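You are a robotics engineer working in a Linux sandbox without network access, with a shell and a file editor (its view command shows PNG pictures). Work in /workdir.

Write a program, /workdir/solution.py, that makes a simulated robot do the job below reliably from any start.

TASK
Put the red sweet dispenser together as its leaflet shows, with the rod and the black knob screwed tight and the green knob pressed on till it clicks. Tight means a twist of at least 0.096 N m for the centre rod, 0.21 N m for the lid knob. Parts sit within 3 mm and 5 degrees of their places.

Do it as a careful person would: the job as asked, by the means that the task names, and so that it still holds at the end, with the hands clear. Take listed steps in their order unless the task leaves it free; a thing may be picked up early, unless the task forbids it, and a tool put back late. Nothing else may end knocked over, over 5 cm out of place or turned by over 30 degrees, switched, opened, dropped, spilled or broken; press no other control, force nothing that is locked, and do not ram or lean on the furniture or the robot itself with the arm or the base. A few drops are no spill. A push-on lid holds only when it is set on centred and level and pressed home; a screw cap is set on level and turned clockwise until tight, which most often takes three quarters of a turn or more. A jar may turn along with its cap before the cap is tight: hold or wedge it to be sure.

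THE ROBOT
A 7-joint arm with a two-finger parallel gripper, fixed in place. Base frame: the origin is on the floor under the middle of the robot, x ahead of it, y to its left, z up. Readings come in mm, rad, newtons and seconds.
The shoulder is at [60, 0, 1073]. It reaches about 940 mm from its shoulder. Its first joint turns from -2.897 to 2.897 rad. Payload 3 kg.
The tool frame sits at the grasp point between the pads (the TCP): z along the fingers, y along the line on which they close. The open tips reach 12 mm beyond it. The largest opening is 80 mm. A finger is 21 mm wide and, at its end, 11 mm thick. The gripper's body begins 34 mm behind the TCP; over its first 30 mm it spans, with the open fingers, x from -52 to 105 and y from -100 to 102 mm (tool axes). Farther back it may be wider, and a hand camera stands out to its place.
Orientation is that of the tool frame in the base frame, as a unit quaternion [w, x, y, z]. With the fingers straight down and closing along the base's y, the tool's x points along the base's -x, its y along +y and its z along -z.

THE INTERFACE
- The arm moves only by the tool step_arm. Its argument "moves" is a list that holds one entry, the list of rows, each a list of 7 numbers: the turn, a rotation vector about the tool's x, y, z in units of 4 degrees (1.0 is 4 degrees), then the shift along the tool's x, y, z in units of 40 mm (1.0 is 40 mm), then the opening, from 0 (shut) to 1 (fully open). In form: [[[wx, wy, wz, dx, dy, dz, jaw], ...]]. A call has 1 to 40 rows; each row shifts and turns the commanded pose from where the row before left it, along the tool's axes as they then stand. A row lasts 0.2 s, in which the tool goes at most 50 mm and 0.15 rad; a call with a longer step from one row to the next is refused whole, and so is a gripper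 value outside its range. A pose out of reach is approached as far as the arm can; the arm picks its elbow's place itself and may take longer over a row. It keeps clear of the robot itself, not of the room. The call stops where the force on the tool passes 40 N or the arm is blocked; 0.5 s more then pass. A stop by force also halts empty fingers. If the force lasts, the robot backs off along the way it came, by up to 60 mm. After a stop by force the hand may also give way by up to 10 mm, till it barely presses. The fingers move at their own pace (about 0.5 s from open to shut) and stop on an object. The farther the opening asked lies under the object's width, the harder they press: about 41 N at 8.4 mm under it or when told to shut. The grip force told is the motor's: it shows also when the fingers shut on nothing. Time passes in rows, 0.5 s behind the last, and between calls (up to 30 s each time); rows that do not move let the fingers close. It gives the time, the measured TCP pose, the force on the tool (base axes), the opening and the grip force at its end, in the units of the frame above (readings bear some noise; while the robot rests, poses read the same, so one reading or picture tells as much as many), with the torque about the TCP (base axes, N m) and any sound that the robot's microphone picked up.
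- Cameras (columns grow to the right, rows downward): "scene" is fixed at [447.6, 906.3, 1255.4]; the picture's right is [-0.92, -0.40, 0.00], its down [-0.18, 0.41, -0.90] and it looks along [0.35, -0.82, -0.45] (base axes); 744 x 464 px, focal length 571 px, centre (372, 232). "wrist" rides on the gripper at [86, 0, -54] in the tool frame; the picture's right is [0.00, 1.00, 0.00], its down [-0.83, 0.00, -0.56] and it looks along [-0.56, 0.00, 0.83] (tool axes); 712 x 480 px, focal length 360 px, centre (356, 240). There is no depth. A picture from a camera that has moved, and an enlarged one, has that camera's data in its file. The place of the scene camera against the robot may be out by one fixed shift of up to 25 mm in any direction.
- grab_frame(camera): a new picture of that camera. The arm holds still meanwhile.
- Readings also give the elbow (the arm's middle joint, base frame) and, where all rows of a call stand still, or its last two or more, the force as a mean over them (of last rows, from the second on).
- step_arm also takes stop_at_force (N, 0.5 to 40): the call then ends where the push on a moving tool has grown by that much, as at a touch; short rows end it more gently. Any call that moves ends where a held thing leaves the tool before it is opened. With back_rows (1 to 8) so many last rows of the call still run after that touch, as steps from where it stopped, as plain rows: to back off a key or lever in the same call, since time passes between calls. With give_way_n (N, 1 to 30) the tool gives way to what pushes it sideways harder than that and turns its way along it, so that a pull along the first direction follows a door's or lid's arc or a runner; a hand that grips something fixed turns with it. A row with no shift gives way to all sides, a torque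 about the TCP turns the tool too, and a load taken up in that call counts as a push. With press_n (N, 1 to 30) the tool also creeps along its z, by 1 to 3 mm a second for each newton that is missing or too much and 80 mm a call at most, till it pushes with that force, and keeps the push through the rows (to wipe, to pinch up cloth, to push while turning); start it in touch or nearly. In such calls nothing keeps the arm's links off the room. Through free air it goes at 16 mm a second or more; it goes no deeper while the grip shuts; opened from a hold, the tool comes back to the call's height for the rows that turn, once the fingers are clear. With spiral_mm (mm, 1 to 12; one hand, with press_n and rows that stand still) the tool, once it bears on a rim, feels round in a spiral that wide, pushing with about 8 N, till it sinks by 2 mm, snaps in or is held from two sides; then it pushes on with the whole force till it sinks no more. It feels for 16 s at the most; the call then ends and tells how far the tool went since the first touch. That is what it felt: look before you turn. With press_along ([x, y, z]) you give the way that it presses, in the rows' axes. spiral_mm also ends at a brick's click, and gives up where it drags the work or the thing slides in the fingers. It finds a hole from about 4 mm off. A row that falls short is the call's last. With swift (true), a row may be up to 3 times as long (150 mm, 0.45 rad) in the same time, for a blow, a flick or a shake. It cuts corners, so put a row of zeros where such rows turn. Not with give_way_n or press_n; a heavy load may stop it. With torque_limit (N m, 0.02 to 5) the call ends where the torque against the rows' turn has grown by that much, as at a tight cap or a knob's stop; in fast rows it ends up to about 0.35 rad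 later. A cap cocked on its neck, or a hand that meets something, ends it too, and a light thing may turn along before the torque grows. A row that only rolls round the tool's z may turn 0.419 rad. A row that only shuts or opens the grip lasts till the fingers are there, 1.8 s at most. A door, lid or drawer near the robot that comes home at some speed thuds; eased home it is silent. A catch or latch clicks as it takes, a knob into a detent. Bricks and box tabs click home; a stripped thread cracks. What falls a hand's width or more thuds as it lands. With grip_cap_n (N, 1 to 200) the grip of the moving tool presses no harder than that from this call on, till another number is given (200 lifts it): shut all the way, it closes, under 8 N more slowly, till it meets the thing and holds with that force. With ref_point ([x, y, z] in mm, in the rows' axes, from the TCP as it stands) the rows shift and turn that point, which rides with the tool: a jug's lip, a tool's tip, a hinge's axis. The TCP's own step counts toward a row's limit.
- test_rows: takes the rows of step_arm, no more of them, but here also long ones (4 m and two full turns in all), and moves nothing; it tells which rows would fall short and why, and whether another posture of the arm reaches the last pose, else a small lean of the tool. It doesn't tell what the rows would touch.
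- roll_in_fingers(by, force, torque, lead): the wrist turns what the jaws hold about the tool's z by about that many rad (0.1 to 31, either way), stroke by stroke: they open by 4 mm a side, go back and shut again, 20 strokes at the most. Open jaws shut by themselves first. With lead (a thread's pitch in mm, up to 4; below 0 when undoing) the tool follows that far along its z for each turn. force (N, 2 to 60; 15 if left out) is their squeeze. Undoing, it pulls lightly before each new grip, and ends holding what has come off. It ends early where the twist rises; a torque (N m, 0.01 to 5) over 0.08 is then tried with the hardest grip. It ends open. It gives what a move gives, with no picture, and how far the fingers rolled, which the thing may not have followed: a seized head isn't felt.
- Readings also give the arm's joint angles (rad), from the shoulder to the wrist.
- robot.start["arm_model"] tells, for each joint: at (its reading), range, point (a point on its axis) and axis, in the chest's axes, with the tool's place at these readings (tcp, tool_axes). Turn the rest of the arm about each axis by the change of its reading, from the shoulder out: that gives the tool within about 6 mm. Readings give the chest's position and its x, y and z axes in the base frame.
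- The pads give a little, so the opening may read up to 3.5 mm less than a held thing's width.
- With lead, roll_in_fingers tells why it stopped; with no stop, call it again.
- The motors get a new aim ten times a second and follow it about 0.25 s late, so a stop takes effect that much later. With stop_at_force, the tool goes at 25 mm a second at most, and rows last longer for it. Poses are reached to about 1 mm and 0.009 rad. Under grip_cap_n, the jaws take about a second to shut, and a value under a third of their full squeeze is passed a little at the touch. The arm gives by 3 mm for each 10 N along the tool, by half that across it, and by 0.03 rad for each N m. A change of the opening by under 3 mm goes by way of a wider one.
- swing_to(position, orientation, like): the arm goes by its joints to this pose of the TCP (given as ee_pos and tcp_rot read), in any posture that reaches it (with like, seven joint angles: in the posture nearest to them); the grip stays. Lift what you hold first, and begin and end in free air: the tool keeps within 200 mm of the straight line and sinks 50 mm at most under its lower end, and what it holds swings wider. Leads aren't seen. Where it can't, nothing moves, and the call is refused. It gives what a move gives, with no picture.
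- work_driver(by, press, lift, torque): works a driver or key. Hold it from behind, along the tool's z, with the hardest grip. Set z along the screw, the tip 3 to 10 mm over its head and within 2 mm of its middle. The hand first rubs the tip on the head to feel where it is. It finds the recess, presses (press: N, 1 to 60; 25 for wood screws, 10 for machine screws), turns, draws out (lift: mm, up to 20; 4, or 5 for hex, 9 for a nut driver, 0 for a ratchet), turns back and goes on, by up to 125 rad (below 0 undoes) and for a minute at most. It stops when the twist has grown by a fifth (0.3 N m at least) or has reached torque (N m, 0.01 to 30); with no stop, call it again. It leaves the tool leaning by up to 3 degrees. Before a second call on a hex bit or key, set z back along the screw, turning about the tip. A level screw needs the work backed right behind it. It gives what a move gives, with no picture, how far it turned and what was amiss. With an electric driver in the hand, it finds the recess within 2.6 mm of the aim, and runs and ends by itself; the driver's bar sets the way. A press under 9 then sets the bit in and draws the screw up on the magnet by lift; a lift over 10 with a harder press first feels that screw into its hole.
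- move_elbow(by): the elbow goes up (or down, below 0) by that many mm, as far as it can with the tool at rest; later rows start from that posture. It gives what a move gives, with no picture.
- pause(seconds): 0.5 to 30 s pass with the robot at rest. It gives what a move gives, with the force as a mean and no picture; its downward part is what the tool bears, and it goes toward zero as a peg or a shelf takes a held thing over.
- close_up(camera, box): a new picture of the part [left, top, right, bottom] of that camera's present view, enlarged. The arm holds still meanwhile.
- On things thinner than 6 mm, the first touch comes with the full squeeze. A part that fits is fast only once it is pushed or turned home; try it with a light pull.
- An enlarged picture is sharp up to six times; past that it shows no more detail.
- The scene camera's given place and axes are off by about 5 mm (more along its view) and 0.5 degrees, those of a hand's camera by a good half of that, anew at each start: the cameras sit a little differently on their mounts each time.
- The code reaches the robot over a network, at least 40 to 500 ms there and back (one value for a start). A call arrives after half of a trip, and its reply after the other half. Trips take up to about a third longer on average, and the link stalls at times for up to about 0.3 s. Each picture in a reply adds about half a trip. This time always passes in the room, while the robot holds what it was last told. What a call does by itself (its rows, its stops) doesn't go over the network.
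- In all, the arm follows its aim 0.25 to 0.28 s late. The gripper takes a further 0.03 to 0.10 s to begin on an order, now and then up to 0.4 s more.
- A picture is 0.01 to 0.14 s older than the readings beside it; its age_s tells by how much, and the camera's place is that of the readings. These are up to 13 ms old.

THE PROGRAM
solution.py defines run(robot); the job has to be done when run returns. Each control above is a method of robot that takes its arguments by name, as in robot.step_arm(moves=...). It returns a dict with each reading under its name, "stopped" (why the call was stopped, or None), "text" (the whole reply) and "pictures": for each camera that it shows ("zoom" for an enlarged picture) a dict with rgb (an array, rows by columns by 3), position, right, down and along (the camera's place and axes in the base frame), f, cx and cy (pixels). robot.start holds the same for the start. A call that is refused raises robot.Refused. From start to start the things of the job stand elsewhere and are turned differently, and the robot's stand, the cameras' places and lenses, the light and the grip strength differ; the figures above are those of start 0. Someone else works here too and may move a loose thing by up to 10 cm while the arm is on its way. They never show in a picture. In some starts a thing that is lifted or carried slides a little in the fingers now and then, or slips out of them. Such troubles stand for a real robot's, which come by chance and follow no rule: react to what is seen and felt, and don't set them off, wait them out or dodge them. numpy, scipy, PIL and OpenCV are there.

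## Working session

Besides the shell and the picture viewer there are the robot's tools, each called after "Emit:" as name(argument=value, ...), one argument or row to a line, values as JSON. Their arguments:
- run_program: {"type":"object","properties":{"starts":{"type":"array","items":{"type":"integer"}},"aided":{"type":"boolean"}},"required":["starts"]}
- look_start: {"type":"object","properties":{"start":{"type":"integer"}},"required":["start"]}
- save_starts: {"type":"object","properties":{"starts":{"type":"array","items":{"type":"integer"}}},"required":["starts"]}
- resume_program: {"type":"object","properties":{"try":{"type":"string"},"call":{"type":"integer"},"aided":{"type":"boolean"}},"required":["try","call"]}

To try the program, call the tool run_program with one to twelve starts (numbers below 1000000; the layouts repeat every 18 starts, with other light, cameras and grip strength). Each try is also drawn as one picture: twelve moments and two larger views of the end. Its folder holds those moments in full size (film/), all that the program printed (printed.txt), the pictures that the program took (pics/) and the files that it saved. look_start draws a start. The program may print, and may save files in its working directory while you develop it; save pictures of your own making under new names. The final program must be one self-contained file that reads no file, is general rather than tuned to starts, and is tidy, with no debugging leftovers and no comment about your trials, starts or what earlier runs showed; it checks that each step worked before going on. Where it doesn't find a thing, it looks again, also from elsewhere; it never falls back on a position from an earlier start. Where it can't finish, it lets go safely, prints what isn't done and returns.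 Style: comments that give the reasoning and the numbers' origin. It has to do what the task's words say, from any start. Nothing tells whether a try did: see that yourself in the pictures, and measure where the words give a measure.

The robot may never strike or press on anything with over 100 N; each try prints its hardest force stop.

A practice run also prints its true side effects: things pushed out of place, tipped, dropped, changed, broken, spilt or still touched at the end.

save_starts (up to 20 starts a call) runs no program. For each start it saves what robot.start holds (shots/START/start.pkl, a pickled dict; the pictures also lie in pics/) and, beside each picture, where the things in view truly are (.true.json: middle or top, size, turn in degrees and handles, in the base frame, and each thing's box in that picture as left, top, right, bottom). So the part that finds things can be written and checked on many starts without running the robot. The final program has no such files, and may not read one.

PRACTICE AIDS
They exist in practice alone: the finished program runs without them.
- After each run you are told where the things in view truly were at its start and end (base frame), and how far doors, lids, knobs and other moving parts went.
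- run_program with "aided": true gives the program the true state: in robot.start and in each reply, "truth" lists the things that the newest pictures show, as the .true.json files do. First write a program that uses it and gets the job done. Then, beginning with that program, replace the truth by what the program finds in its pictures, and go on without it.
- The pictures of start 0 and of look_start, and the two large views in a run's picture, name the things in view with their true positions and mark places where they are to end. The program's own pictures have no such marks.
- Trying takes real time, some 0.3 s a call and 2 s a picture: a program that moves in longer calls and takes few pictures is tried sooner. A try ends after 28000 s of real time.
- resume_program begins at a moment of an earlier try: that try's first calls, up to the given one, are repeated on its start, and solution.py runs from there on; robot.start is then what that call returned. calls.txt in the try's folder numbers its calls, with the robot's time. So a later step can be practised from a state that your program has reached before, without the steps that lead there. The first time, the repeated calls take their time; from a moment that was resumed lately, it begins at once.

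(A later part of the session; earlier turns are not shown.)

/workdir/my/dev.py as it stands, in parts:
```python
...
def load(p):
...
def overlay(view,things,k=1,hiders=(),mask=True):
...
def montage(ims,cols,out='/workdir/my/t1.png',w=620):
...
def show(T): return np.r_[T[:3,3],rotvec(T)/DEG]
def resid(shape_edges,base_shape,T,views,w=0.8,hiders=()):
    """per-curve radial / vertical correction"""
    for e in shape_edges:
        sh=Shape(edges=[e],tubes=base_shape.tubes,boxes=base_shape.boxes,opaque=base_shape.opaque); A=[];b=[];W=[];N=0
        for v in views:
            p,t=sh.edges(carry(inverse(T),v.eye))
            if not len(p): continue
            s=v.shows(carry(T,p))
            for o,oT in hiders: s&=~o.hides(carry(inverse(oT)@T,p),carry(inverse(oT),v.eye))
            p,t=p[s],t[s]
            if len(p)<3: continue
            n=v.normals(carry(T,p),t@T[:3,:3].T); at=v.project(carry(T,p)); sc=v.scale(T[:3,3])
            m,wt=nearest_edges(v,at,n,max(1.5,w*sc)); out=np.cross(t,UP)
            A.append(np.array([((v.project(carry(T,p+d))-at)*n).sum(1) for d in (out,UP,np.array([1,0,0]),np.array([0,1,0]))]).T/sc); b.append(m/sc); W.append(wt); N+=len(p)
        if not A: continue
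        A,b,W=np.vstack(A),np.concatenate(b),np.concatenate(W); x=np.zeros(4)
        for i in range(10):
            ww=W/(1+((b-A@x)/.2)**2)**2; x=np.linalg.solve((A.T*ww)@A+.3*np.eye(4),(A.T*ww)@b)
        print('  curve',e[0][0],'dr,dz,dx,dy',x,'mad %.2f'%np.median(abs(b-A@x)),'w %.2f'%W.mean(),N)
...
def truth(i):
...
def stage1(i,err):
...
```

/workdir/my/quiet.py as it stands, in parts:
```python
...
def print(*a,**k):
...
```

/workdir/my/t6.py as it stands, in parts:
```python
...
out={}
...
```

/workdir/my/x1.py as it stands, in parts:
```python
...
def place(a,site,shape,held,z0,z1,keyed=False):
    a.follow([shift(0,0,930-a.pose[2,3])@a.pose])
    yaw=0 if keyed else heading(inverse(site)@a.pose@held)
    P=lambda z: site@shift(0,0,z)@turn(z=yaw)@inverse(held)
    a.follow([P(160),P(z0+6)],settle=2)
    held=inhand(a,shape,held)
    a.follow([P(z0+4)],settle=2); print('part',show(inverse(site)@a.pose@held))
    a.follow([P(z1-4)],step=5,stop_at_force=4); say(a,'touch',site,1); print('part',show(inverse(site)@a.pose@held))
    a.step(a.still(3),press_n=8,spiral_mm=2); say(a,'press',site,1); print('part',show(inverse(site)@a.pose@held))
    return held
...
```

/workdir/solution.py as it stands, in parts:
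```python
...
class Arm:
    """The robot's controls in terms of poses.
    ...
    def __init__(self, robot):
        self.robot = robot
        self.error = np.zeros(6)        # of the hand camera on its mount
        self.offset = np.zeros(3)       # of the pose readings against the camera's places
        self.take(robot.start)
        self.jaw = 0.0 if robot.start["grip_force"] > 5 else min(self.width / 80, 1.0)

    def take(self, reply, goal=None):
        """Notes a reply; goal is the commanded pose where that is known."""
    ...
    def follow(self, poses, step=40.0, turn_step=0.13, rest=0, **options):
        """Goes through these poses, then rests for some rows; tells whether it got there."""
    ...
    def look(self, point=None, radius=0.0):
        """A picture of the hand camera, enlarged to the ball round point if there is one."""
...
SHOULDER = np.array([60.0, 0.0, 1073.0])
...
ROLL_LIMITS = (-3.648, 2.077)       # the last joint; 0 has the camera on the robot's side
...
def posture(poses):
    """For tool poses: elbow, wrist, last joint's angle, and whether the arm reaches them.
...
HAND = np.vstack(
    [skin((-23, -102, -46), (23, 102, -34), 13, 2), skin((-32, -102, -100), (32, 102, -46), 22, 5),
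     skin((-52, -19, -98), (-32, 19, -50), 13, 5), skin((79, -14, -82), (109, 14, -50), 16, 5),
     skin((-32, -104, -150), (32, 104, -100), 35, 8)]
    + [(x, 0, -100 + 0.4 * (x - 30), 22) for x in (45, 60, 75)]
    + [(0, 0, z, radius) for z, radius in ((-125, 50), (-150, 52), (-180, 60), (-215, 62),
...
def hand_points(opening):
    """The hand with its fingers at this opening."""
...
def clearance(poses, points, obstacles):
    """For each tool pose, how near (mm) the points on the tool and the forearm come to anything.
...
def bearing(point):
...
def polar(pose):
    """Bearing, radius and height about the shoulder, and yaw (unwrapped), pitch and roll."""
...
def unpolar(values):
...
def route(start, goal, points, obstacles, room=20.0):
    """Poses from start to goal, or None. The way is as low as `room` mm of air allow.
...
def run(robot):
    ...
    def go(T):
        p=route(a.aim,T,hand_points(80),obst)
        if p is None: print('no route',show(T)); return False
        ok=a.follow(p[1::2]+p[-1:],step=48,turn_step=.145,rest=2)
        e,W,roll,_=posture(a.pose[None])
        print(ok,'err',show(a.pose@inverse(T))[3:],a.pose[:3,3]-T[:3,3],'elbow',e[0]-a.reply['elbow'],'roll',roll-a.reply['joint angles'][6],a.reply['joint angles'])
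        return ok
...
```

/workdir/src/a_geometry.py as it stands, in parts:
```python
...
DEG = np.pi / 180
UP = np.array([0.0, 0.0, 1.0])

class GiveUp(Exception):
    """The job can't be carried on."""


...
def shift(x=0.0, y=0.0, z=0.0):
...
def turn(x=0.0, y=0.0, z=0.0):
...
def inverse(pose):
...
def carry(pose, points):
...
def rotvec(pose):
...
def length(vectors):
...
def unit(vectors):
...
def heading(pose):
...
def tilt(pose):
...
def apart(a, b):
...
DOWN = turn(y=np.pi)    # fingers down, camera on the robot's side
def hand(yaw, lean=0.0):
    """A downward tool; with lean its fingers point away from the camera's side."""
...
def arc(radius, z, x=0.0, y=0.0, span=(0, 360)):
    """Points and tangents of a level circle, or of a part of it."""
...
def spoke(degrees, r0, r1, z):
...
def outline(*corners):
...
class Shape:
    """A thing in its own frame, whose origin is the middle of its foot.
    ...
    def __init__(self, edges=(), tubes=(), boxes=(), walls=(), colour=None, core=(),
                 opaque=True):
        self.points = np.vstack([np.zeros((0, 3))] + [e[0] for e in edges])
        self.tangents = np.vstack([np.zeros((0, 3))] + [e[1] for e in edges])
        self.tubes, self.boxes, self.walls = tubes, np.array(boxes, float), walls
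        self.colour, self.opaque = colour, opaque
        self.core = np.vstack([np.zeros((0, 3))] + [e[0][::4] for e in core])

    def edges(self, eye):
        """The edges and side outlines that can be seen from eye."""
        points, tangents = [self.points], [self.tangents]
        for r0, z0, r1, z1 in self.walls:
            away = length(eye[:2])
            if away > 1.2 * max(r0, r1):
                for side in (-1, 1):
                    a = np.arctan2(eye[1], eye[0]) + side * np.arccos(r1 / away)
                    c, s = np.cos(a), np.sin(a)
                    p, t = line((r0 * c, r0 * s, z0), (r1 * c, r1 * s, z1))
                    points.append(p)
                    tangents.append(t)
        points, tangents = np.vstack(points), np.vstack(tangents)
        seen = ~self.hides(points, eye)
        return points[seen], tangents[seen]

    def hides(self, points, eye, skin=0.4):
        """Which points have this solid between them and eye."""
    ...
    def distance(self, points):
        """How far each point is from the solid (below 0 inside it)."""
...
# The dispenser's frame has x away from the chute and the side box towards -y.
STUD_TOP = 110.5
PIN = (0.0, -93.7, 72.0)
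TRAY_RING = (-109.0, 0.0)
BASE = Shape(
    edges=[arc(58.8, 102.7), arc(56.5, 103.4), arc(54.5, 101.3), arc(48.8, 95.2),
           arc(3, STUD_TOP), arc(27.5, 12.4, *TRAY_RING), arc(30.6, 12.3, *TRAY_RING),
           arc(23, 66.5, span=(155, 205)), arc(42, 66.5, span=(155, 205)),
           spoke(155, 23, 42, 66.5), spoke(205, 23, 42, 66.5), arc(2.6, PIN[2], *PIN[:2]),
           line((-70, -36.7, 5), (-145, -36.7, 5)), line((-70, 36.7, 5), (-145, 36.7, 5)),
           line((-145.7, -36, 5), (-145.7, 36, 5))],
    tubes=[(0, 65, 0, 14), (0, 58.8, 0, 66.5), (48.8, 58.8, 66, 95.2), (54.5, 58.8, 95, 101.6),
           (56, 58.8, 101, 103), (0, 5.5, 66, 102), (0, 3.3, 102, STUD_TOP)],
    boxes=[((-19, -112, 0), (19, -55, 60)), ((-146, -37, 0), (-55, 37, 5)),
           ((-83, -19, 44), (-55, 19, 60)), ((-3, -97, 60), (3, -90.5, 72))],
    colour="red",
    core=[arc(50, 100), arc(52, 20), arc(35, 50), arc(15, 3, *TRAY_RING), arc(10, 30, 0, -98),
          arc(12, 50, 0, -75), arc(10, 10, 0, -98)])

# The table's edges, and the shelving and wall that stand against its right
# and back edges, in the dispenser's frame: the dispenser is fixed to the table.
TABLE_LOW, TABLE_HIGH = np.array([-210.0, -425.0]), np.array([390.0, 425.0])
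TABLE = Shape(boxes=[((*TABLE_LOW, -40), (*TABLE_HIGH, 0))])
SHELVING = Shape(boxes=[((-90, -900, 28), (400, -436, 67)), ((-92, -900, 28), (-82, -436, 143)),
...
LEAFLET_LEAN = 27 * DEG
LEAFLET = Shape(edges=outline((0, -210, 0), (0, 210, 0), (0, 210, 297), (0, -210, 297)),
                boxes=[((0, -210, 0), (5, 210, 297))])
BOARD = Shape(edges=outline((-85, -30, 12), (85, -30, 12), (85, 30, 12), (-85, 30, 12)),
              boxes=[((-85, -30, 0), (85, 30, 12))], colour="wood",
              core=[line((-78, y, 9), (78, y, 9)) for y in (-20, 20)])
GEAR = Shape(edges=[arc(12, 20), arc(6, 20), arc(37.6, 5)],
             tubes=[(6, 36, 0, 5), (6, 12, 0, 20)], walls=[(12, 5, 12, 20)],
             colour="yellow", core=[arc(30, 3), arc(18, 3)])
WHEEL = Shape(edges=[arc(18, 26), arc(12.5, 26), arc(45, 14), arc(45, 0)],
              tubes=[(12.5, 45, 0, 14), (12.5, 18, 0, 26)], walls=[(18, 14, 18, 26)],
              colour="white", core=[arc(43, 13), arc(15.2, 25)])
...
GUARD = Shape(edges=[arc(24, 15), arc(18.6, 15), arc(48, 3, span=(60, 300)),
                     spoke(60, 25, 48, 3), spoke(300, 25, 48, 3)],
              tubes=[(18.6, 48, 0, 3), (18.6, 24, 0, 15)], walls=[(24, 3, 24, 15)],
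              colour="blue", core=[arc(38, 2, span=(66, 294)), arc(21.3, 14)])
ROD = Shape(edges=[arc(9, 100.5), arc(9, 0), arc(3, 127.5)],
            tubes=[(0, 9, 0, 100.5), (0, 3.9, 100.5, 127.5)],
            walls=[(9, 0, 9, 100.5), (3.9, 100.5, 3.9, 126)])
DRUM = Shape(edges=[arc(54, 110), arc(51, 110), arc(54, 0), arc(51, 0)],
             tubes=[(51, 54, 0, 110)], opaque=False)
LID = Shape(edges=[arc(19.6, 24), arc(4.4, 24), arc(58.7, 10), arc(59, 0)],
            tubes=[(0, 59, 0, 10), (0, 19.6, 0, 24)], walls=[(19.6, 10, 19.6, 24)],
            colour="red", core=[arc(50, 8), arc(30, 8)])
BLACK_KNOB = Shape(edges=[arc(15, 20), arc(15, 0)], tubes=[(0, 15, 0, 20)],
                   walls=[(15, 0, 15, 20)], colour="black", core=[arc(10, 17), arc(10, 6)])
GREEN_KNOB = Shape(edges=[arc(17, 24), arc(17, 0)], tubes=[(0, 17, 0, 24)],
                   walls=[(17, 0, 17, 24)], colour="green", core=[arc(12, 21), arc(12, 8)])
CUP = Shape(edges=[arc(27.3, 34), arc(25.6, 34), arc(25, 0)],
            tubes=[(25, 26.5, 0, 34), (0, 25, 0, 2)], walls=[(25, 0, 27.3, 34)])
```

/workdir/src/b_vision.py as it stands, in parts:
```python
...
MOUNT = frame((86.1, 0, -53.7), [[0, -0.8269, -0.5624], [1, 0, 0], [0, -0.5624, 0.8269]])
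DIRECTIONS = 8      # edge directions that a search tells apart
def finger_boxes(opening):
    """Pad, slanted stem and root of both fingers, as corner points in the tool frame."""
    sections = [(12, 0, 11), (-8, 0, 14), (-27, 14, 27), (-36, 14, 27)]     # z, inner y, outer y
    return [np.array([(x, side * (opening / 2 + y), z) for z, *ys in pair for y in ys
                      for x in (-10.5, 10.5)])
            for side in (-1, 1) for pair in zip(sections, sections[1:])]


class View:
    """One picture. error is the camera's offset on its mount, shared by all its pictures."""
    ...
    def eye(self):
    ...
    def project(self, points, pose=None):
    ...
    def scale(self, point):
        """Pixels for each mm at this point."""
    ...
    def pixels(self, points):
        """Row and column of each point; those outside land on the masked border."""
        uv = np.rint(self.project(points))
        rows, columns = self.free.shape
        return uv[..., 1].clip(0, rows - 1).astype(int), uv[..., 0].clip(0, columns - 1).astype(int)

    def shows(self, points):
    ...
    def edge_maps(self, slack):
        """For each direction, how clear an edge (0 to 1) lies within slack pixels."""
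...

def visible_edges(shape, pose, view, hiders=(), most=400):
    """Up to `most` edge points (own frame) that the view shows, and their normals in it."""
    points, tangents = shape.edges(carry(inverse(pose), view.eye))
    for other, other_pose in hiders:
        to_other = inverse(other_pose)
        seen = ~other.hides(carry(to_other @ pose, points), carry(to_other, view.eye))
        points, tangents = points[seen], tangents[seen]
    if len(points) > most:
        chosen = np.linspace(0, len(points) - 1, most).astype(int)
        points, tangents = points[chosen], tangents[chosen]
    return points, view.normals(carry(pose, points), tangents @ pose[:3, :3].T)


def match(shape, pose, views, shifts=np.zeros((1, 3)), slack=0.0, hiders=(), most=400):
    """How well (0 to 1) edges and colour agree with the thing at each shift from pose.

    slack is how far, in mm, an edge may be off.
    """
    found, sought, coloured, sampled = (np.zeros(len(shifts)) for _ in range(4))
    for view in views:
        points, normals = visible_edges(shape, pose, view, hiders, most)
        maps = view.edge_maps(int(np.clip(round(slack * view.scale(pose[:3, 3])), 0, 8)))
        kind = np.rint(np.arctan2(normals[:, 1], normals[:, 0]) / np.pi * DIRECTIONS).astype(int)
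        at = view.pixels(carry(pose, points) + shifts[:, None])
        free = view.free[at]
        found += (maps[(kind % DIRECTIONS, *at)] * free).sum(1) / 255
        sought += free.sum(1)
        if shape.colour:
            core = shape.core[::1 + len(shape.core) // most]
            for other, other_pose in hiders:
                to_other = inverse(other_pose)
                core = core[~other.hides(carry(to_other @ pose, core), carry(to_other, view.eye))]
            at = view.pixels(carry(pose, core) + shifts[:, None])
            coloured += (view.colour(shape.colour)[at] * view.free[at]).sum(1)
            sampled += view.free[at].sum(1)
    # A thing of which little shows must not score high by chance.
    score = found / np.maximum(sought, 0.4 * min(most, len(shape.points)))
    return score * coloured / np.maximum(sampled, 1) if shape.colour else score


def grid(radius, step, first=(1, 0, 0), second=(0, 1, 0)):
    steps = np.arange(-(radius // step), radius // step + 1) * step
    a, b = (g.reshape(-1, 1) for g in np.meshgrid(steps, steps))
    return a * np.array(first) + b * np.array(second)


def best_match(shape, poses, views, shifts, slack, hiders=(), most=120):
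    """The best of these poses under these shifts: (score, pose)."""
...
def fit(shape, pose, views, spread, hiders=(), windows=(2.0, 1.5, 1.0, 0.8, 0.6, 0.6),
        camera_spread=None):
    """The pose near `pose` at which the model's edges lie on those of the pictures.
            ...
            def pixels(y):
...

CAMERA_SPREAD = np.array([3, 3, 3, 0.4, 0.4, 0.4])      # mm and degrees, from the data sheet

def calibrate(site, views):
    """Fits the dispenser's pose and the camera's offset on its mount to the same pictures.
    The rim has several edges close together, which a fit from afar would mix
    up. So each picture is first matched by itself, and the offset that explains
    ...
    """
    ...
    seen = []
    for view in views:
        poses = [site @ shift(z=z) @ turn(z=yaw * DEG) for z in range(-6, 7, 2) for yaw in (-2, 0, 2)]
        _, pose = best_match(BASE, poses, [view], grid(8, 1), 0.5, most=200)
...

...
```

View /workdir/my/t1.png

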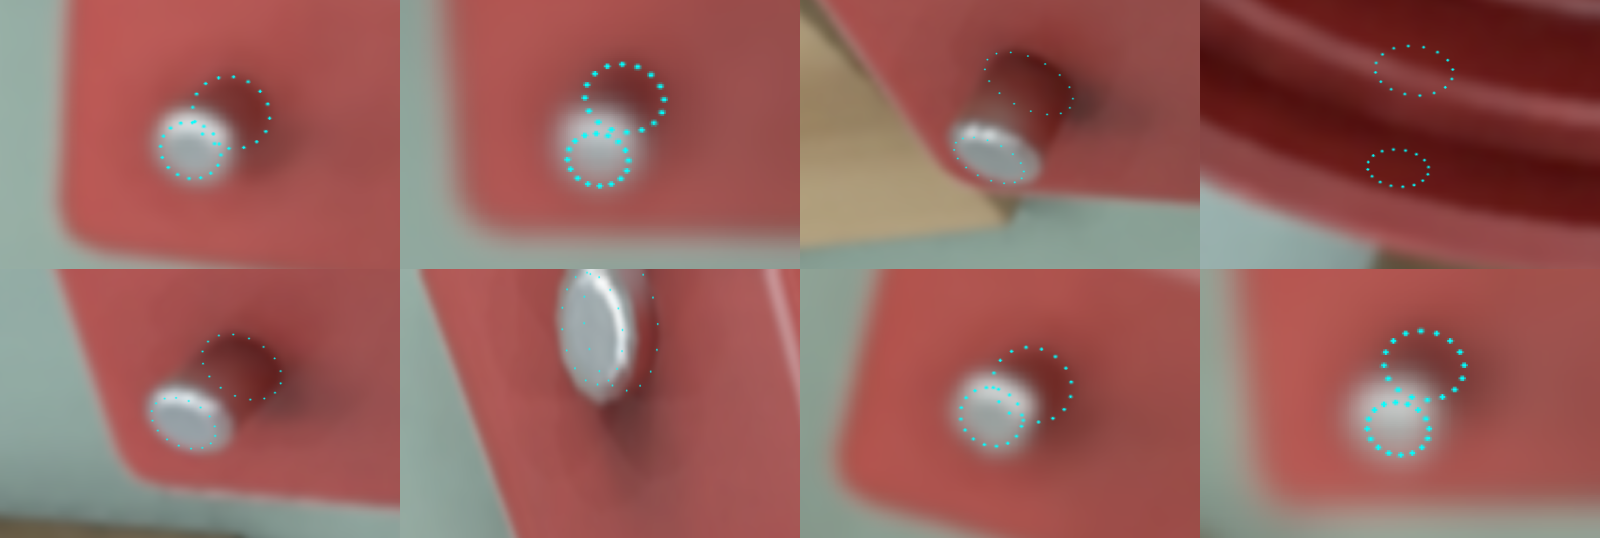

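```bash
cd /workdir; python3 - <<'E'
s=open('src/a_geometry.py').read()
a=s.index("STUD_TOP = 110.5"); b=s.index("# The table's edges")
s=s[:a]+'''STUD_TOP = 110.5
PIN = (0.0, -93.7)
TRAY_RING = (-109.0, 0.0)
BASE = Shape(
    edges=[arc(58.8, 102.7), arc(56.5, 103.4), arc(54.5, 101.3), arc(48.8, 94.5),
           arc(3, STUD_TOP), arc(3.75, 70.8, *PIN),
           arc(27.5, 12.4, *TRAY_RING), arc(30.6, 12.3, *TRAY_RING),
           arc(22.2, 65.6, span=(155, 205)), spoke(155, 23, 41, 65.6), spoke(205, 23, 41, 65.6)],
    tubes=[(0, 65.7, 0, 11), (0, 58.8, 0, 65.6), (48.8, 58.8, 65, 94.5), (54.5, 58.8, 94, 101.6),
           (56, 58.8, 101, 103), (0, 5.5, 65, 102), (0, 3.3, 102, STUD_TOP)],
    boxes=[((-19, -112, 0), (19, -55, 60)), ((-146, -37, 0), (-55, 37, 6)),
           ((-83, -19, 44), (-55, 19, 60)), ((-2.5, -96, 60), (2.5, -91, 71))],
    colour="red",
    core=[arc(50, 100), arc(52, 20), arc(35, 50), arc(15, 3, *TRAY_RING), arc(10, 30, 0, -98),
          arc(12, 50, 0, -75), arc(10, 10, 0, -98)])

'''+s[b:]
s=s.replace('''TABLE = Shape(boxes=[((*TABLE_LOW, -40), (*TABLE_HIGH, 0))])''','''TABLE = Shape(edges=outline((-210, -425, 0), (390, -425, 0), (390, 425, 0), (-210, 425, 0)),
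              boxes=[((*TABLE_LOW, -40), (*TABLE_HIGH, 0))])''')
open('src/a_geometry.py','w').write(s)
s=open('src/b_vision.py').read()
s=s.replace("for z in range(-6, 7, 2) for yaw","for z in range(-8, 9, 2) for yaw")
s=s.replace("sections = [(12, 0, 11), (-8, 0, 14)","sections = [(11, 0, 11), (-8, 0, 14)")
s=s.replace('''CAMERA_SPREAD = np.array''','''def search(shape, attitudes, views, spots):
    """Rough places of the thing, in any of these attitudes, within 36 mm of these spots."""
    shifts, found = grid(36, 3), []
    for spot in spots:
        near = spot + grid(45, 6) + 10 * UP
        seeing = [view for view in views if view.shows(near).mean() > 0.15]
        if shape.colour and not any(v.colour(shape.colour)[v.pixels(near)].any() for v in seeing):
            continue
        found.append(best_match(shape, [shift(*spot) @ a for a in attitudes], seeing, shifts, 2.0))
    return [pose for score, pose in sorted(found, key=lambda f: -f[0]) if score > 0.1]


CAMERA_SPREAD = np.array''')
open('src/b_vision.py','w').write(s)
E
python3 my/t6.py | cut -c1-110
cat > my/t8.py <<'E'
exec(open('/workdir/my/dev.py').read())
import pickle,time
C=pickle.load(open('my/cals.pkl','rb'))
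names={'drive gear':GEAR,'portion wheel':WHEEL,'guard plate':GUARD,'dispenser drum':DRUM,'dispenser lid':LID,'catch cup':CUP,'centre rod':ROD,'lid knob':BLACK_KNOB,'turning knob':GREEN_KNOB,'peg board':BOARD}
for i in map(int,sys.argv[1:]):
    site,err=C[i]; V=stage1(i,err); V=V[6:]+V[:2]; t=truth(i); t0=time.time()
    s,tab=best_match(TABLE,[site@turn(z=k*DEG) for k in range(-8,9,1)],V[:3],grid(100,4),3,most=300); tab=fit(TABLE,tab,V[:3],np.array([5,5,0,0,0,2]),windows=(4,3,2))
    s2,lf=best_match(LEAFLET,[site@shift(160)@turn(z=k*DEG)@turn(y=LEAFLET_LEAN) for k in range(-10,11,1)],V[:3],grid(120,4),3,most=300)
    lf=fit(LEAFLET,lf,V[:3],np.array([5,5,5,2,2,2]),windows=(5,4,3,2))
    print(i,'table %.2f'%s,show(inverse(site)@tab)[[0,1,5]],'leaf %.2f'%s2,show(inverse(site)@lf))
    spots=carry(site,np.array([[x,y,0] for x in np.arange(-175,390,72) for y in np.arange(-396,425,72)]))
    line_=''
    for n,sh in names.items():
        att=[shift(z=12*(sh is ROD))@turn(z=k*DEG) for k in (range(0,360,20) if sh is GUARD else range(0,180,5) if sh is BOARD else [0])]
        R=[]
        for T in search(sh,att,V,spots)[:6]:
            if BASE.distance(carry(inverse(site)@T,[0,0,5]))<10: continue
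            hid=[(BASE,site),(LEAFLET,lf)]
            T=fit(sh,T,V,np.array([3,3,0,0,0,8*(sh in(GUARD,BOARD))]),hid,windows=(3,2,2,1.5))
            R.append((match(sh,T,V,slack=1.2,hiders=hid)[0],length(T[:2,3]-t[n][:2,3])))
        R.sort(reverse=True); good=[r for r in R if r[1]<12]; bad=[r for r in R if r[1]>=12]
        line_+=' %s %.2f(%.0f)/%.2f'%(n.split()[-1][:4] if 'knob' not in n else n[:3]+'k',*(good[0] if good else (0,99)),bad[0][0] if bad else 0)
    print('  ',line_,round(time.time()-t0))
E
(python3 my/t8.py 0 1 2 3 4 5 6 7 8 > /tmp/a.txt & python3 my/t8.py 9 10 11 12 13 14 15 16 17 > /tmp/b.txt; wait; cat /tmp/a.txt /tmp/b.txt)
```

```text
0 [-1.17  1.01 -0.23 -0.08] [ 3.53 -1.8  -5.44] [-0.17 -0.07  0.06] [0.86 0.81 0.84 0.81 0.85] 3.6
1 [-0.09  0.09 -0.08 -0.1 ] [-1.69 -0.08 -1.25] [ 0.19 -0.16 -0.09] [0.87 0.8  0.85 0.82 0.89] 3.0
2 [-0.41  1.56  0.09  0.07] [ 0.99 -1.04 -0.95] [ 0.16  0.1  -0.19] [0.88 0.78 0.85 0.83 0.89] 2.8
3 [-0.91  1.47 -0.16  0.14] [-1.37 -0.84  0.9 ] [-0.08  0.13 -0.41] [0.85 0.81 0.84 0.81 0.89] 3.0
4 [0.67 0.29 0.03 0.05] [ 0.11 -1.23 -5.76] [ 0.19  0.29 -0.22] [0.86 0.85 0.86 0.78 0.87] 2.9
5 [ 0.05  0.58 -0.54  0.45] [ 0.66 -1.81 -0.45] [-0.08 -0.18  0.02] [0.87 0.76 0.87 0.83 0.88] 2.7
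6 [-0.19 -0.2   0.44  0.05] [-1.6  -2.31  0.97] [ 0.1   0.3  -0.08] [0.9  0.78 0.89 0.87 0.89] 2.9
7 [-0.2  -0.31 -0.33  0.08] [-0.84  2.23 -0.63] [ 0.2  -0.15 -0.01] [0.89 0.79 0.88 0.85 0.88] 3.0
8 [-0.3   0.86 -0.03  0.15] [0.81 1.41 1.02] [-0.15  0.28 -0.02] [0.89 0.81 0.84 0.85 0.89] 3.1
9 [-0.41 -0.16  0.36  0.13] [-1.43 -0.2  -0.41] [-0.24  0.14  0.18] [0.88 0.79 0.85 0.84 0.9 ] 3.0
10 [-0.28 -0.47  0.24 -0.2 ] [-0.08  2.77 -3.44] [ 0.21 -0.35  0.23] [0.86 0.78 0.86 0.84 0.87] 3.3
11 [ 0.61 -0.15 -0.19 -0.2 ] [-0.01 -1.52  2.39] [-0.17  0.03 -0.07] [0.88 0.78 0.87 0.85 0.89] 2.8
12 [ 0.08 -0.04  0.38 -0.06] [-3.76  1.41  0.69] [-0.02 -0.06  0.41] [0.86 0.74 0.86 0.85 0.88] 3.3
13 [-0.37 -0.46 -0.43  0.06] [ 0.94 -3.43  0.62] [-0.14 -0.35 -0.12] [0.86 0.77 0.86 0.84 0.86] 3.1
14 [-1.43  0.76  0.    0.05] [ 0.64 -2.98 -2.98] [-0.11  0.09  0.08] [0.86 0.8  0.83 0.79 0.87] 3.2
15 [-0.89 -0.58 -0.2  -0.01] [-2.05 -1.32 -1.76] [-0.03  0.09 -0.1 ] [0.89 0.74 0.89 0.88 0.89] 2.7
16 [-0.92  0.93  0.28  0.03] [-0.89  3.25 -0.22] [-0.05 -0.12  0.04] [0.88 0.77 0.88 0.89 0.89] 3.4
17 [-1.36  0.97  0.26  0.03] [3.8  1.4  2.08] [ 0.04  0.12 -0.09] [0.88 0.78 0.87 0.85 0.88] 3.2
Still running in the background as job /tmp/bash_jobs.1000/cb65e4cc6e3d (pid 2545).
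```

```bash
cat /tmp/a.txt /tmp/b.txt
```

```text
0 table 0.84 [ -3.27 -32.81   0.06] leaf 0.97 [176.29 -34.43   1.34   0.49  28.52   0.75]
    gear 0.91(2)/0.19 whee 0.92(1)/0.00 plat 0.93(1)/0.00 drum 0.68(1)/0.56 lid 0.91(1)/0.00 cup 0.83(2)/0.71 rod 0.71(1)/0.74 lidk 0.83(0)/0.44 turk 0.91(2)/0.00 boar 0.90(3)/0.53 81
1 table 0.81 [ -3.2  -32.92   0.07] leaf 0.98 [162.   -28.98   1.51   0.18  28.58   1.79]
    gear 0.88(1)/0.21 whee 0.92(1)/0.00 plat 0.88(2)/0.21 drum 0.73(3)/0.62 lid 0.93(1)/0.37 cup 0.84(1)/0.60 rod 0.69(1)/0.73 lidk 0.83(3)/0.61 turk 0.92(1)/0.25 boar 0.85(1)/0.63 92
2 table 0.82 [ -6.15 -32.11  -0.04] leaf 0.98 [169.61  -3.79   3.68  -0.21  28.75   1.36]
    gear 0.89(2)/0.19 whee 0.91(1)/0.00 plat 0.92(0)/0.19 drum 0.68(2)/0.51 lid 0.91(2)/0.00 cup 0.86(4)/0.64 rod 0.68(1)/0.67 lidk 0.86(3)/0.44 turk 0.91(2)/0.00 boar 0.88(3)/0.41 93
3 table 0.81 [ -4.59 -31.38   0.16] leaf 0.98 [163.07   9.31   1.17  -0.38  28.46  -2.35]
    gear 0.90(1)/0.13 whee 0.93(1)/0.42 plat 0.89(1)/0.10 drum 0.69(2)/0.61 lid 0.94(1)/0.00 cup 0.88(2)/0.69 rod 0.67(1)/0.69 lidk 0.81(1)/0.45 turk 0.94(1)/0.17 boar 0.90(2)/0.41 93
4 table 0.84 [ -3.48 -31.72   0.04] leaf 0.98 [168.39 -19.59   3.52  -0.01  28.66   0.04]
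    gear 0.88(2)/0.25 whee 0.93(1)/0.00 plat 0.95(0)/0.09 drum 0.71(1)/0.57 lid 0.69(5)/0.00 cup 0.89(2)/0.64 rod 0.71(1)/0.90 lidk 0.88(1)/0.44 turk 0.92(1)/0.00 boar 0.89(2)/0.32 103
5 table 0.75 [ -5.72 -33.81  -0.8 ] leaf 0.98 [160.71 -68.9    3.55  -0.39  28.02   1.51]
    gear 0.89(1)/0.00 whee 0.27(7)/0.00 plat 0.92(1)/0.16 drum 0.70(2)/0.65 lid 0.91(1)/0.00 cup 0.87(4)/0.56 rod 0.69(2)/0.66 lidk 0.88(0)/0.48 turk 0.91(1)/0.13 boar 0.67(8)/0.60 117
6 table 0.81 [ -5.58 -32.79  -0.04] leaf 0.98 [173.49 -17.43   0.75   0.95  28.56  -0.34]
    gear 0.90(1)/0.14 whee 0.91(1)/0.00 plat 0.95(0)/0.13 drum 0.74(1)/0.49 lid 0.93(1)/0.00 cup 0.89(1)/0.58 rod 0.00(99)/0.71 lidk 0.00(99)/0.48 turk 0.00(99)/0.00 boar 0.73(6)/0.55 98
7 table 0.81 [ -5.33 -32.3   -0.02] leaf 0.98 [173.79   0.6    3.78   0.09  28.08  -0.36]
    gear 0.89(0)/0.00 whee 0.91(2)/0.36 plat 0.94(1)/0.10 drum 0.69(1)/0.58 lid 0.92(0)/0.00 cup 0.77(5)/0.57 rod 0.64(1)/0.82 lidk 0.92(1)/0.49 turk 0.79(2)/0.00 boar 0.89(0)/0.42 96
8 table 0.84 [ -5.67 -33.39  -0.06] leaf 0.98 [168.16 -31.62   1.72  -0.06  28.26   2.68]
    gear 0.89(0)/0.18 whee 0.91(1)/0.00 plat 0.94(0)/0.00 drum 0.70(1)/0.57 lid 0.91(0)/0.00 cup 0.81(4)/0.63 rod 0.73(2)/0.73 lidk 0.91(0)/0.58 turk 0.92(1)/0.00 boar 0.90(1)/0.66 93
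9 table 0.82 [ -3.49 -33.    -0.03] leaf 0.98 [172.63 -12.03   3.52  -0.17  28.85   0.74]
    gear 0.86(1)/0.19 whee 0.93(2)/0.42 plat 0.92(2)/0.21 drum 0.72(1)/0.56 lid 0.93(1)/0.00 cup 0.88(0)/0.59 rod 0.71(0)/0.86 lidk 0.83(1)/0.37 turk 0.95(1)/0.00 boar 0.89(1)/0.47 65
10 table 0.85 [ -4.41 -33.73  -0.05] leaf 0.98 [161.69 -16.68   3.55  -0.02  28.16  -0.82]
    gear 0.87(1)/0.10 whee 0.90(2)/0.00 plat 0.88(1)/0.19 drum 0.71(4)/0.52 lid 0.51(10)/0.40 cup 0.89(1)/0.56 rod 0.72(2)/0.81 lidk 0.76(2)/0.45 turk 0.95(0)/0.00 boar 0.85(2)/0.41 85
11 table 0.82 [ -5.45 -32.14   0.08] leaf 0.96 [156.88  98.3    3.8   -0.03  27.64   0.17]
    gear 0.89(1)/0.00 whee 0.91(1)/0.00 plat 0.95(1)/0.14 drum 0.74(2)/0.56 lid 0.92(1)/0.53 cup 0.90(2)/0.64 rod 0.71(1)/0.86 lidk 0.85(1)/0.46 turk 0.93(1)/0.00 boar 0.90(1)/0.31 87
12 table 0.81 [ -5.85 -32.98   0.05] leaf 0.98 [155.53 -72.32   2.28  -0.14  27.4    0.96]
    gear 0.87(1)/0.13 whee 0.34(5)/0.00 plat 0.91(0)/0.22 drum 0.00(99)/0.47 lid 0.71(6)/0.00 cup 0.87(2)/0.56 rod 0.69(1)/0.95 lidk 0.86(0)/0.45 turk 0.95(0)/0.15 boar 0.88(1)/0.46 83
13 table 0.78 [ -6.02 -32.45  -0.03] leaf 0.98 [166.03 -20.93   3.55   0.12  27.61  -0.89]
    gear 0.90(1)/0.31 whee 0.91(1)/0.21 plat 0.86(2)/0.13 drum 0.67(1)/0.59 lid 0.93(2)/0.00 cup 0.89(2)/0.61 rod 0.67(0)/0.72 lidk 0.75(2)/0.64 turk 0.95(1)/0.00 boar 0.00(99)/0.65 114
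14 table 0.82 [ -4.46 -32.14   0.19] leaf 0.98 [173.45 -24.22   2.85   0.11  26.98  -0.71]
    gear 0.87(1)/0.17 whee 0.92(1)/0.02 plat 0.88(1)/0.23 drum 0.72(2)/0.58 lid 0.91(2)/0.00 cup 0.82(4)/0.60 rod 0.66(1)/0.72 lidk 0.00(99)/0.42 turk 0.94(1)/0.00 boar 0.90(2)/0.27 118
15 table 0.83 [ -5.6  -32.94  -0.03] leaf 0.98 [164.04  12.95   2.64  -1.07  28.11   3.  ]
    gear 0.85(0)/0.00 whee 0.92(2)/0.00 plat 0.78(7)/0.19 drum 0.80(2)/0.59 lid 0.92(2)/0.39 cup 0.85(1)/0.52 rod 0.72(0)/0.56 lidk 0.53(4)/0.37 turk 0.62(8)/0.10 boar 0.63(1)/0.47 82
16 table 0.80 [ -3.36 -32.05   0.04] leaf 0.97 [154.64 -28.25   3.51   0.35  28.36  -1.29]
    gear 0.88(2)/0.09 whee 0.91(2)/0.00 plat 0.87(1)/0.26 drum 0.73(1)/0.56 lid 0.51(12)/0.37 cup 0.86(3)/0.59 rod 0.70(2)/0.80 lidk 0.73(2)/0.51 turk 0.94(2)/0.00 boar 0.87(3)/0.75 91
17 table 0.83 [ -5.66 -32.26  -0.04] leaf 0.98 [160.42  -0.25   4.38   0.4   28.44  -1.24]
    gear 0.86(1)/0.13 whee 0.93(0)/0.17 plat 0.86(1)/0.15 drum 0.71(1)/0.58 lid 0.52(12)/0.39 cup 0.84(4)/0.62 rod 0.65(2)/0.87 lidk 0.91(0)/0.45 turk 0.93(2)/0.23 boar 0.88(1)/0.47 86
```

```bash
cd /workdir; cat > my/t9.py <<'E'
exec(open('/workdir/my/dev.py').read())
import pickle
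C=pickle.load(open('my/cals.pkl','rb')); ims=[]
SH=Shape(edges=outline((-88,-438,65),(400,-438,65),(400,-800,65),(-88,-800,65))+outline((-28,-438,351),(400,-438,351),(400,-800,351),(-28,-800,351)))
for i in (6,3):
    site,err=C[i]; V=stage1(i,err)
    for v in (V[0],V[7],V[8]): ims.append(overlay(v,[(TABLE,site),(SH,site),(LEAFLET,site@shift(168,-17 if i==6 else 9)@turn(y=.49))],mask=False))
montage(ims,3,w=660)
E
python3 my/t9.py
```

```text
(no output)
```

View /workdir/my/t1.png

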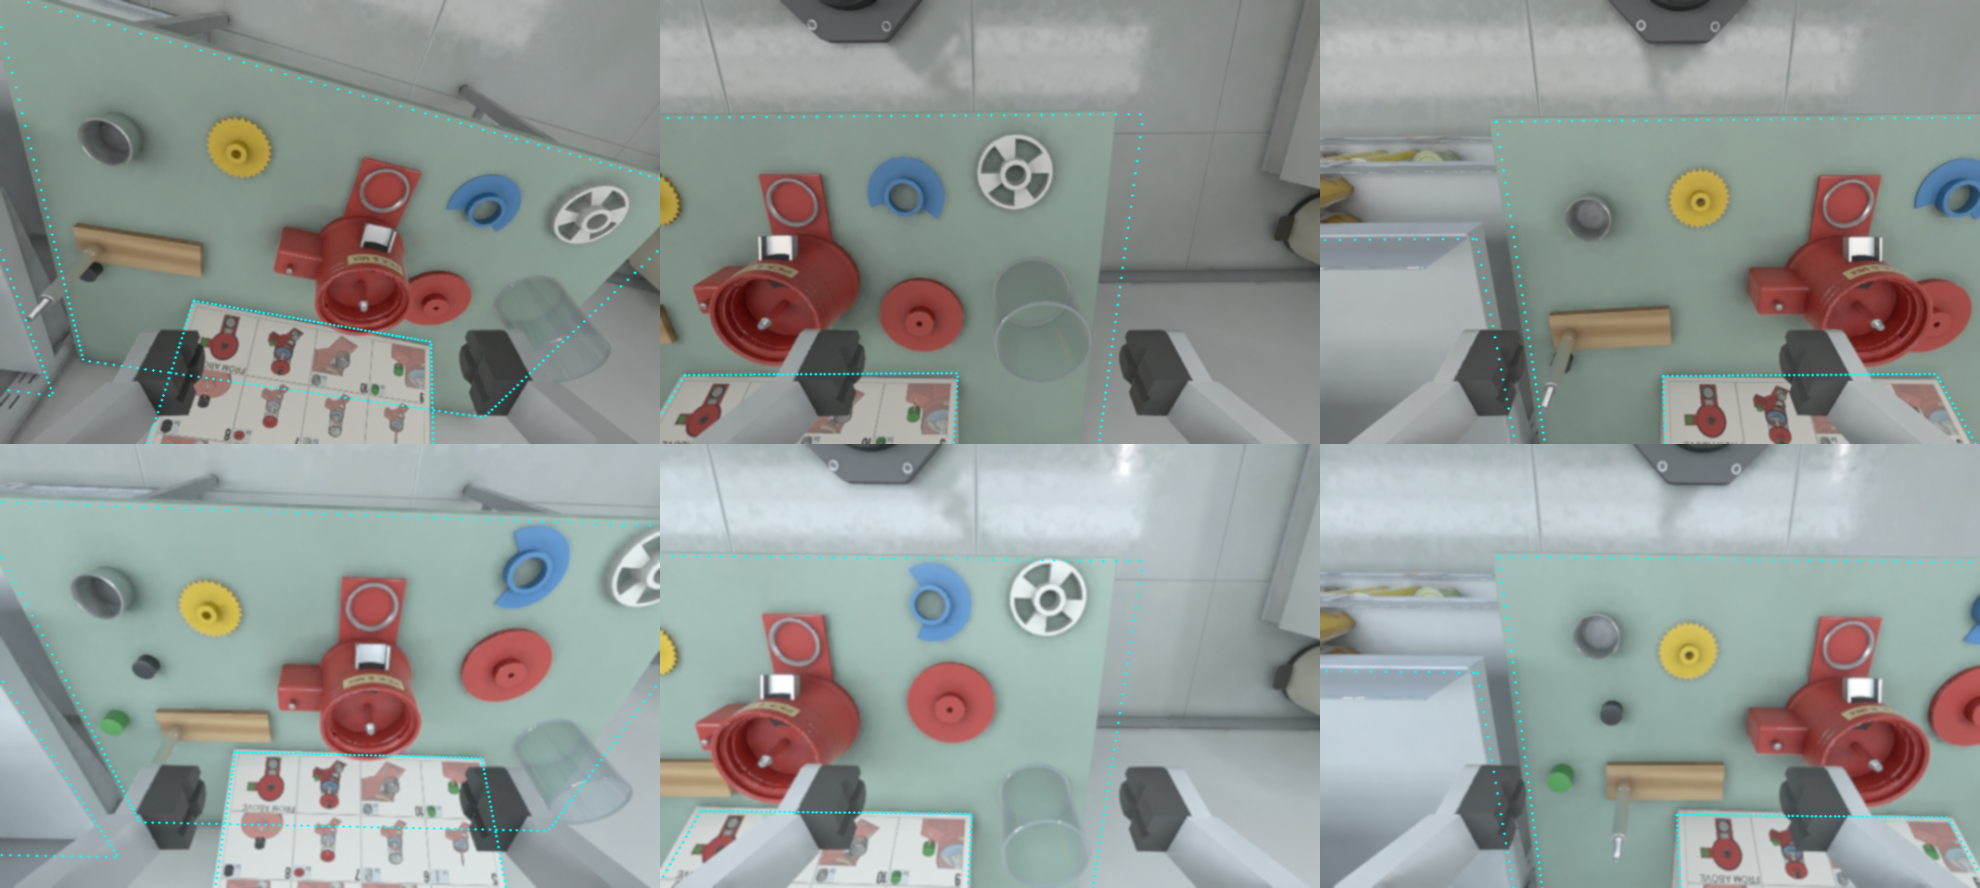

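```bash
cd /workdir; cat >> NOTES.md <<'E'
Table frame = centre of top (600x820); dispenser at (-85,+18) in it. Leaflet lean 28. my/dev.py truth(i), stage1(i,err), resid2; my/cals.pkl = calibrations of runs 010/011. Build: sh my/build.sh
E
python3 - <<'E'
s=open('src/a_geometry.py').read()
a=s.index("# The table's edges"); b=s.index("BOARD = Shape")
s=s[:a]+'''# The table top, and in its frame the shelving at its right edge and the wall behind.
TABLE = Shape(edges=outline((-300, -410, 0), (300, -410, 0), (300, 410, 0), (-300, 410, 0)),
              boxes=[((-300, -410, -40), (300, 410, 0))])
SHELVING = Shape(boxes=[((-177, -900, 28), (320, -416, 67)), ((-179, -900, 28), (-167, -416, 143)),
                        ((-119, -900, 348), (320, -416, 465)), ((305, -900, 0), (500, 900, 900))])

# The leaflet is an A3 card that leans back from its lower edge; its stand fills the room behind.
LEAFLET_LEAN = 28 * DEG
LEAFLET = Shape(edges=outline((0, -210, 0), (0, 210, 0), (0, 210, 297), (0, -210, 297)),
                boxes=[((0, -210, 0), (100, 210, 297))])
'''+s[b:]
open('src/a_geometry.py','w').write(s)

s=open('src/b_vision.py').read()
a=s.index("def match("); b=s.index("def grid(")
s=s[:a]+'''def unhidden(points, eye, hiders):
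    seen = np.ones(len(points), bool)
    for shape, pose in hiders:
        seen &= ~shape.hides(carry(inverse(pose), points), carry(inverse(pose), eye))
    return seen


def thinned(count, most):
    return np.linspace(0, count - 1, min(count, most)).astype(int)


def visible_edges(shape, pose, view, hiders=(), most=400):
    """Up to `most` edge points (own frame) that face the view, and their normals in it."""
    points, tangents = shape.edges(carry(inverse(pose), view.eye), 2 * most)
    chosen = thinned(len(points), most)
    chosen = chosen[unhidden(carry(pose, points[chosen]), view.eye, hiders)]
    points, tangents = points[chosen], tangents[chosen]
    return points, view.normals(carry(pose, points), tangents @ pose[:3, :3].T)


def colour_share(shape, pose, views, shifts, hiders=(), most=24):
    """How much of the thing would have its colour at each shift from pose."""
    if not shape.colour:
        return np.ones(len(shifts))
    coloured, sampled = np.zeros(len(shifts)), np.zeros(len(shifts))
    core = carry(pose, shape.core[thinned(len(shape.core), most)])
    for view in views:
        at = view.pixels(core[unhidden(core, view.eye, hiders)] + shifts[:, None])
        coloured += (view.colour(shape.colour)[at] * view.free[at]).sum(1)
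        sampled += view.free[at].sum(1)
    return coloured / np.maximum(sampled, 1)


def match(shape, pose, views, shifts=np.zeros((1, 3)), slack=0.0, hiders=(), most=400):
    """How well (0 to 1) edges and colour agree with the thing at each shift from pose.

    slack is how far, in mm, an edge may be off.
    """
    found, sought = np.zeros(len(shifts)), np.zeros(len(shifts))
    for view in views:
        points, normals = visible_edges(shape, pose, view, hiders, most)
        maps = view.edge_maps(int(np.clip(round(slack * view.scale(pose[:3, 3])), 1, 8)))
        kind = np.rint(np.arctan2(normals[:, 1], normals[:, 0]) / np.pi * DIRECTIONS).astype(int)
        at = view.pixels(carry(pose, points) + shifts[:, None])
        free = view.free[at]
        found += (maps[(kind % DIRECTIONS, *at)] * free).sum(1) / 255
        sought += free.sum(1)
    # A thing of which little shows must not score high by chance.
    score = found / np.maximum(sought, 0.3 * min(most, len(shape.points)))
    return score * colour_share(shape, pose, views, shifts, hiders, most // 4)


'''+s[b:]
a=s.index("def visible_edges("); b=s.index("def unhidden(")
s=s[:a]+s[b:]
a=s.index("def search("); b=s.index("CAMERA_SPREAD = np.array")
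s=s[:a]+'''def search(shape, attitudes, views, spots):
    """Rough poses of the thing standing at these spots in any of these attitudes, best first.

    Its outline is taken to stay the same within a tile of 56 mm.
    """
    found = {}
    for attitude in attitudes:
        likely = spots[colour_share(shape, attitude, views, spots) > 0.3]
        for tile in np.unique(np.rint(likely[:, :2] / 56), axis=0):
            pose = shift(*tile * 56, spots[0, 2]) @ attitude
            seeing = [v for v in views if v.shows(pose[:3, 3] + grid(28, 28)).any()]
            best = best_match(shape, [pose], seeing, grid(28, 3.5), 2.3, most=64)
            found[tuple(tile)] = max(best, found.get(tuple(tile), best), key=lambda f: f[0])
    return [pose for score, pose in sorted(found.values(), key=lambda f: -f[0]) if score > 0.1]


'''+s[b:]
s=s.replace('''        uv = np.rint(self.project(points))
        rows, columns = self.free.shape
        return uv[..., 1].clip(0, rows - 1).astype(int), uv[..., 0].clip(0, columns - 1).astype(int)''','''        u, v = self.project(points.reshape(-1, 3)).T.reshape(2, *points.shape[:-1]) + 0.5
        rows, columns = self.free.shape
        return v.clip(0, rows - 1).astype(int), u.clip(0, columns - 1).astype(int)''')
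open('src/b_vision.py','w').write(s)
s=open('src/a_geometry.py').read()
s=s.replace('''    def edges(self, eye):
        """The edges and side outlines that can be seen from eye."""''','''    def edges(self, eye, most):
        """Of about `most` points on edges and side outlines, those that can be seen from eye."""''')
s=s.replace('''        points, tangents = np.vstack(points), np.vstack(tangents)
        seen''','''        every = 1 + sum(map(len, points)) // most
        points, tangents = np.vstack(points)[::every], np.vstack(tangents)[::every]
        seen''')
s=s.replace('''class GiveUp(Exception):
    """The job can't be carried on."""
''','''class Setback(Exception):
    """A step didn't work; it is tried again from what is seen then."""
''')
s=s.replace('''        self.core = np.vstack([np.zeros((0, 3))] + [e[0][::4] for e in core])
''','''        self.core = np.vstack([np.zeros((0, 3))] + [e[0][::4] for e in core])
        self.hull = np.vstack([self.points[::4]] + [arc(outer, z)[0][::4] for _, outer, *ends in tubes
                                                    for z in np.linspace(*ends, 3)])
        self.middle = np.array([0, 0, self.hull[:, 2].max(initial=0) / 2])
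        self.radius = length(self.hull - self.middle).max(initial=0)
''')
open('src/a_geometry.py','w').write(s)
E
sed -i 's/sh.edges(carry(inverse(T),v.eye))/sh.edges(carry(inverse(T),v.eye),9999)/' my/dev.py
cat > src/e_scene.py <<'E'
# ---------------------------------------------------------------- knowing where things are

TABLE_HEIGHT = 740.0    # a usual table; only the first guess, the pictures give the true height
BOARD_TOP = 12.0
LEVEL, FREE = np.array([3, 3, 0, 0, 0, 4]), np.array([4, 4, 4, 6, 6, 4])    # spreads for fit


class Part:
    """A part of the dispenser.

    width: the thickness of what the fingers grip; floor: the height on the part
    that their tips stay above; wall: the radius of the wall, if that is gripped.
    seat: its foot's place on the dispenser; entry: the height at which its foot
    first meets the dispenser. torque: what it is screwed to. sure: the lowest
    match that counts as seeing it.
    """

    def __init__(self, name, shape, width, floor, seat, entry, wall=0.0, torque=0.0, sure=0.6):
        self.name, self.shape, self.width, self.floor, self.wall = name, shape, width, floor, wall
        self.seat, self.entry, self.torque, self.sure = shift(*seat), entry, torque, sure


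ROD_TOP = 231.5
PARTS = [
    Part("gear", GEAR, 24, 5, (0, 0, 65.7), STUD_TOP),
    Part("wheel", WHEEL, 36, 14, (0, 0, 70.7), STUD_TOP),
    Part("guard", GUARD, 48, 3, (0, 0, 87.5), STUD_TOP),
    Part("rod", ROD, 18, 84, (0, 0, 104), STUD_TOP, torque=0.14, sure=0.45),
    Part("drum", DRUM, 3, 93, (0, 0, 94.5), 103.4, wall=52.5, sure=0.45),
    Part("lid", LID, 39, 10, (0, 0, 200), ROD_TOP),
    Part("black knob", BLACK_KNOB, 30, 1, (0, 0, 224), ROD_TOP, torque=0.28),
    Part("green knob", GREEN_KNOB, 34, 4, (*PIN, 60), 71.5),
    Part("cup", CUP, 54, 15, (TRAY_RING[0] - 1.5, 0, 6), 12.4),
]


def spins(step, span=360):
    return [turn(z=a * DEG) for a in np.arange(-span / 2, span / 2 + (span < 360), step)]


def upright(shape, height=0.0):
    """The attitudes in which a thing can stand: only the guard and the board aren't round."""
    turns = spins(20) if shape is GUARD else spins(6, 180) if shape is BOARD else [np.eye(4)]
    return [shift(z=height) @ t for t in turns]


def spread(shape, sizes):
    return sizes * np.r_[np.ones(5), shape in (GUARD, BOARD)]


class Scene:
    """What is known of the table and the things on it, and the ways of looking at them."""

    def __init__(self, arm):
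        self.arm = arm
        self.places = {}        # shape: pose, for all that isn't in the hand or in the dispenser
        self.fitted = []        # the parts that are in their places
        self.load = None        # (shape, pose in the tool frame) of what the hand holds

    @property
    def site(self):
        return self.places[BASE]

    def things(self, *but):
        known = list(self.places.items()) + [(p.shape, self.site @ p.seat) for p in self.fitted]
        return [thing for thing in known if thing[0] not in but]

    def hiders(self, *but):
        held = [(self.load[0], self.arm.pose @ self.load[1])] if self.load else []
        return self.things(TABLE, SHELVING, *but) + [h for h in held if h[0] not in but]

    def go(self, goal):
        """Moves through free air; half as fast with a load."""
        points = hand_points(max(self.arm.width, 80 * self.arm.jaw))
        if self.load:
            hull = carry(self.load[1], self.load[0].hull)
            points = np.vstack([points, np.c_[hull, np.zeros(len(hull))]])
        poses = route(self.arm.aim, goal, points, self.things())
        if poses is None:
            raise Setback("there is no free way")
        if not self.arm.follow(poses if self.load else poses[::-2][::-1], 45, 0.14, rest=1):
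            raise Setback(self.arm.reply["stopped"] or "the arm fell short")

    # ---- where to look from

    def vantages(self, targets, distances):
        """Tool poses with 25 mm of air that have one of the targets just above the fingers."""
        poses = np.array([shift(*target) @ hand(bearing(target) + yaw * DEG, lean * DEG)
                          @ shift(*-carry(MOUNT, (0, -0.1 * distance, distance)))
                          for target in targets for distance in distances
                          for yaw in (-70, -35, 0, 35, 70) for lean in (-25, -12, 0, 15)])
        return poses[clearance(poses, hand_points(80), self.things()) > 25]

    def sees(self, tool, points, *but):
        x, y, depth = carry(inverse(tool @ MOUNT), points).T
        framed = (abs(x) < 0.9 * depth) & (y > -0.6 * depth) & (y < 0.25 * depth)
        return framed & unhidden(points, carry(tool, MOUNT[:3, 3]), self.things(TABLE, *but))

    def effort(self, poses):
        """The way to these poses in mm, with a turn of 1 rad taken as 100 mm."""
        here = polar(self.arm.aim)
        return np.array([length((polar(p) - here) * (600, 1, 1, 100, 100, 100)) for p in poses])

    def table_spots(self, step):
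        """Points on the free part of the table."""
        spots = self.places[TABLE][:3, 3] + grid(510, step)
        spots = spots[TABLE.distance(carry(inverse(self.places[TABLE]), spots)) < 1]
        for shape in (BASE, LEAFLET):
            if shape in self.places:
                spots = spots[shape.distance(carry(inverse(self.places[shape]), spots + 5 * UP)) > 8]
        return spots

    def survey(self):
        """Pictures that between them show nearly every spot of the table twice."""
        self.arm.grip(80)
        spots = self.table_spots(40) + 10 * UP
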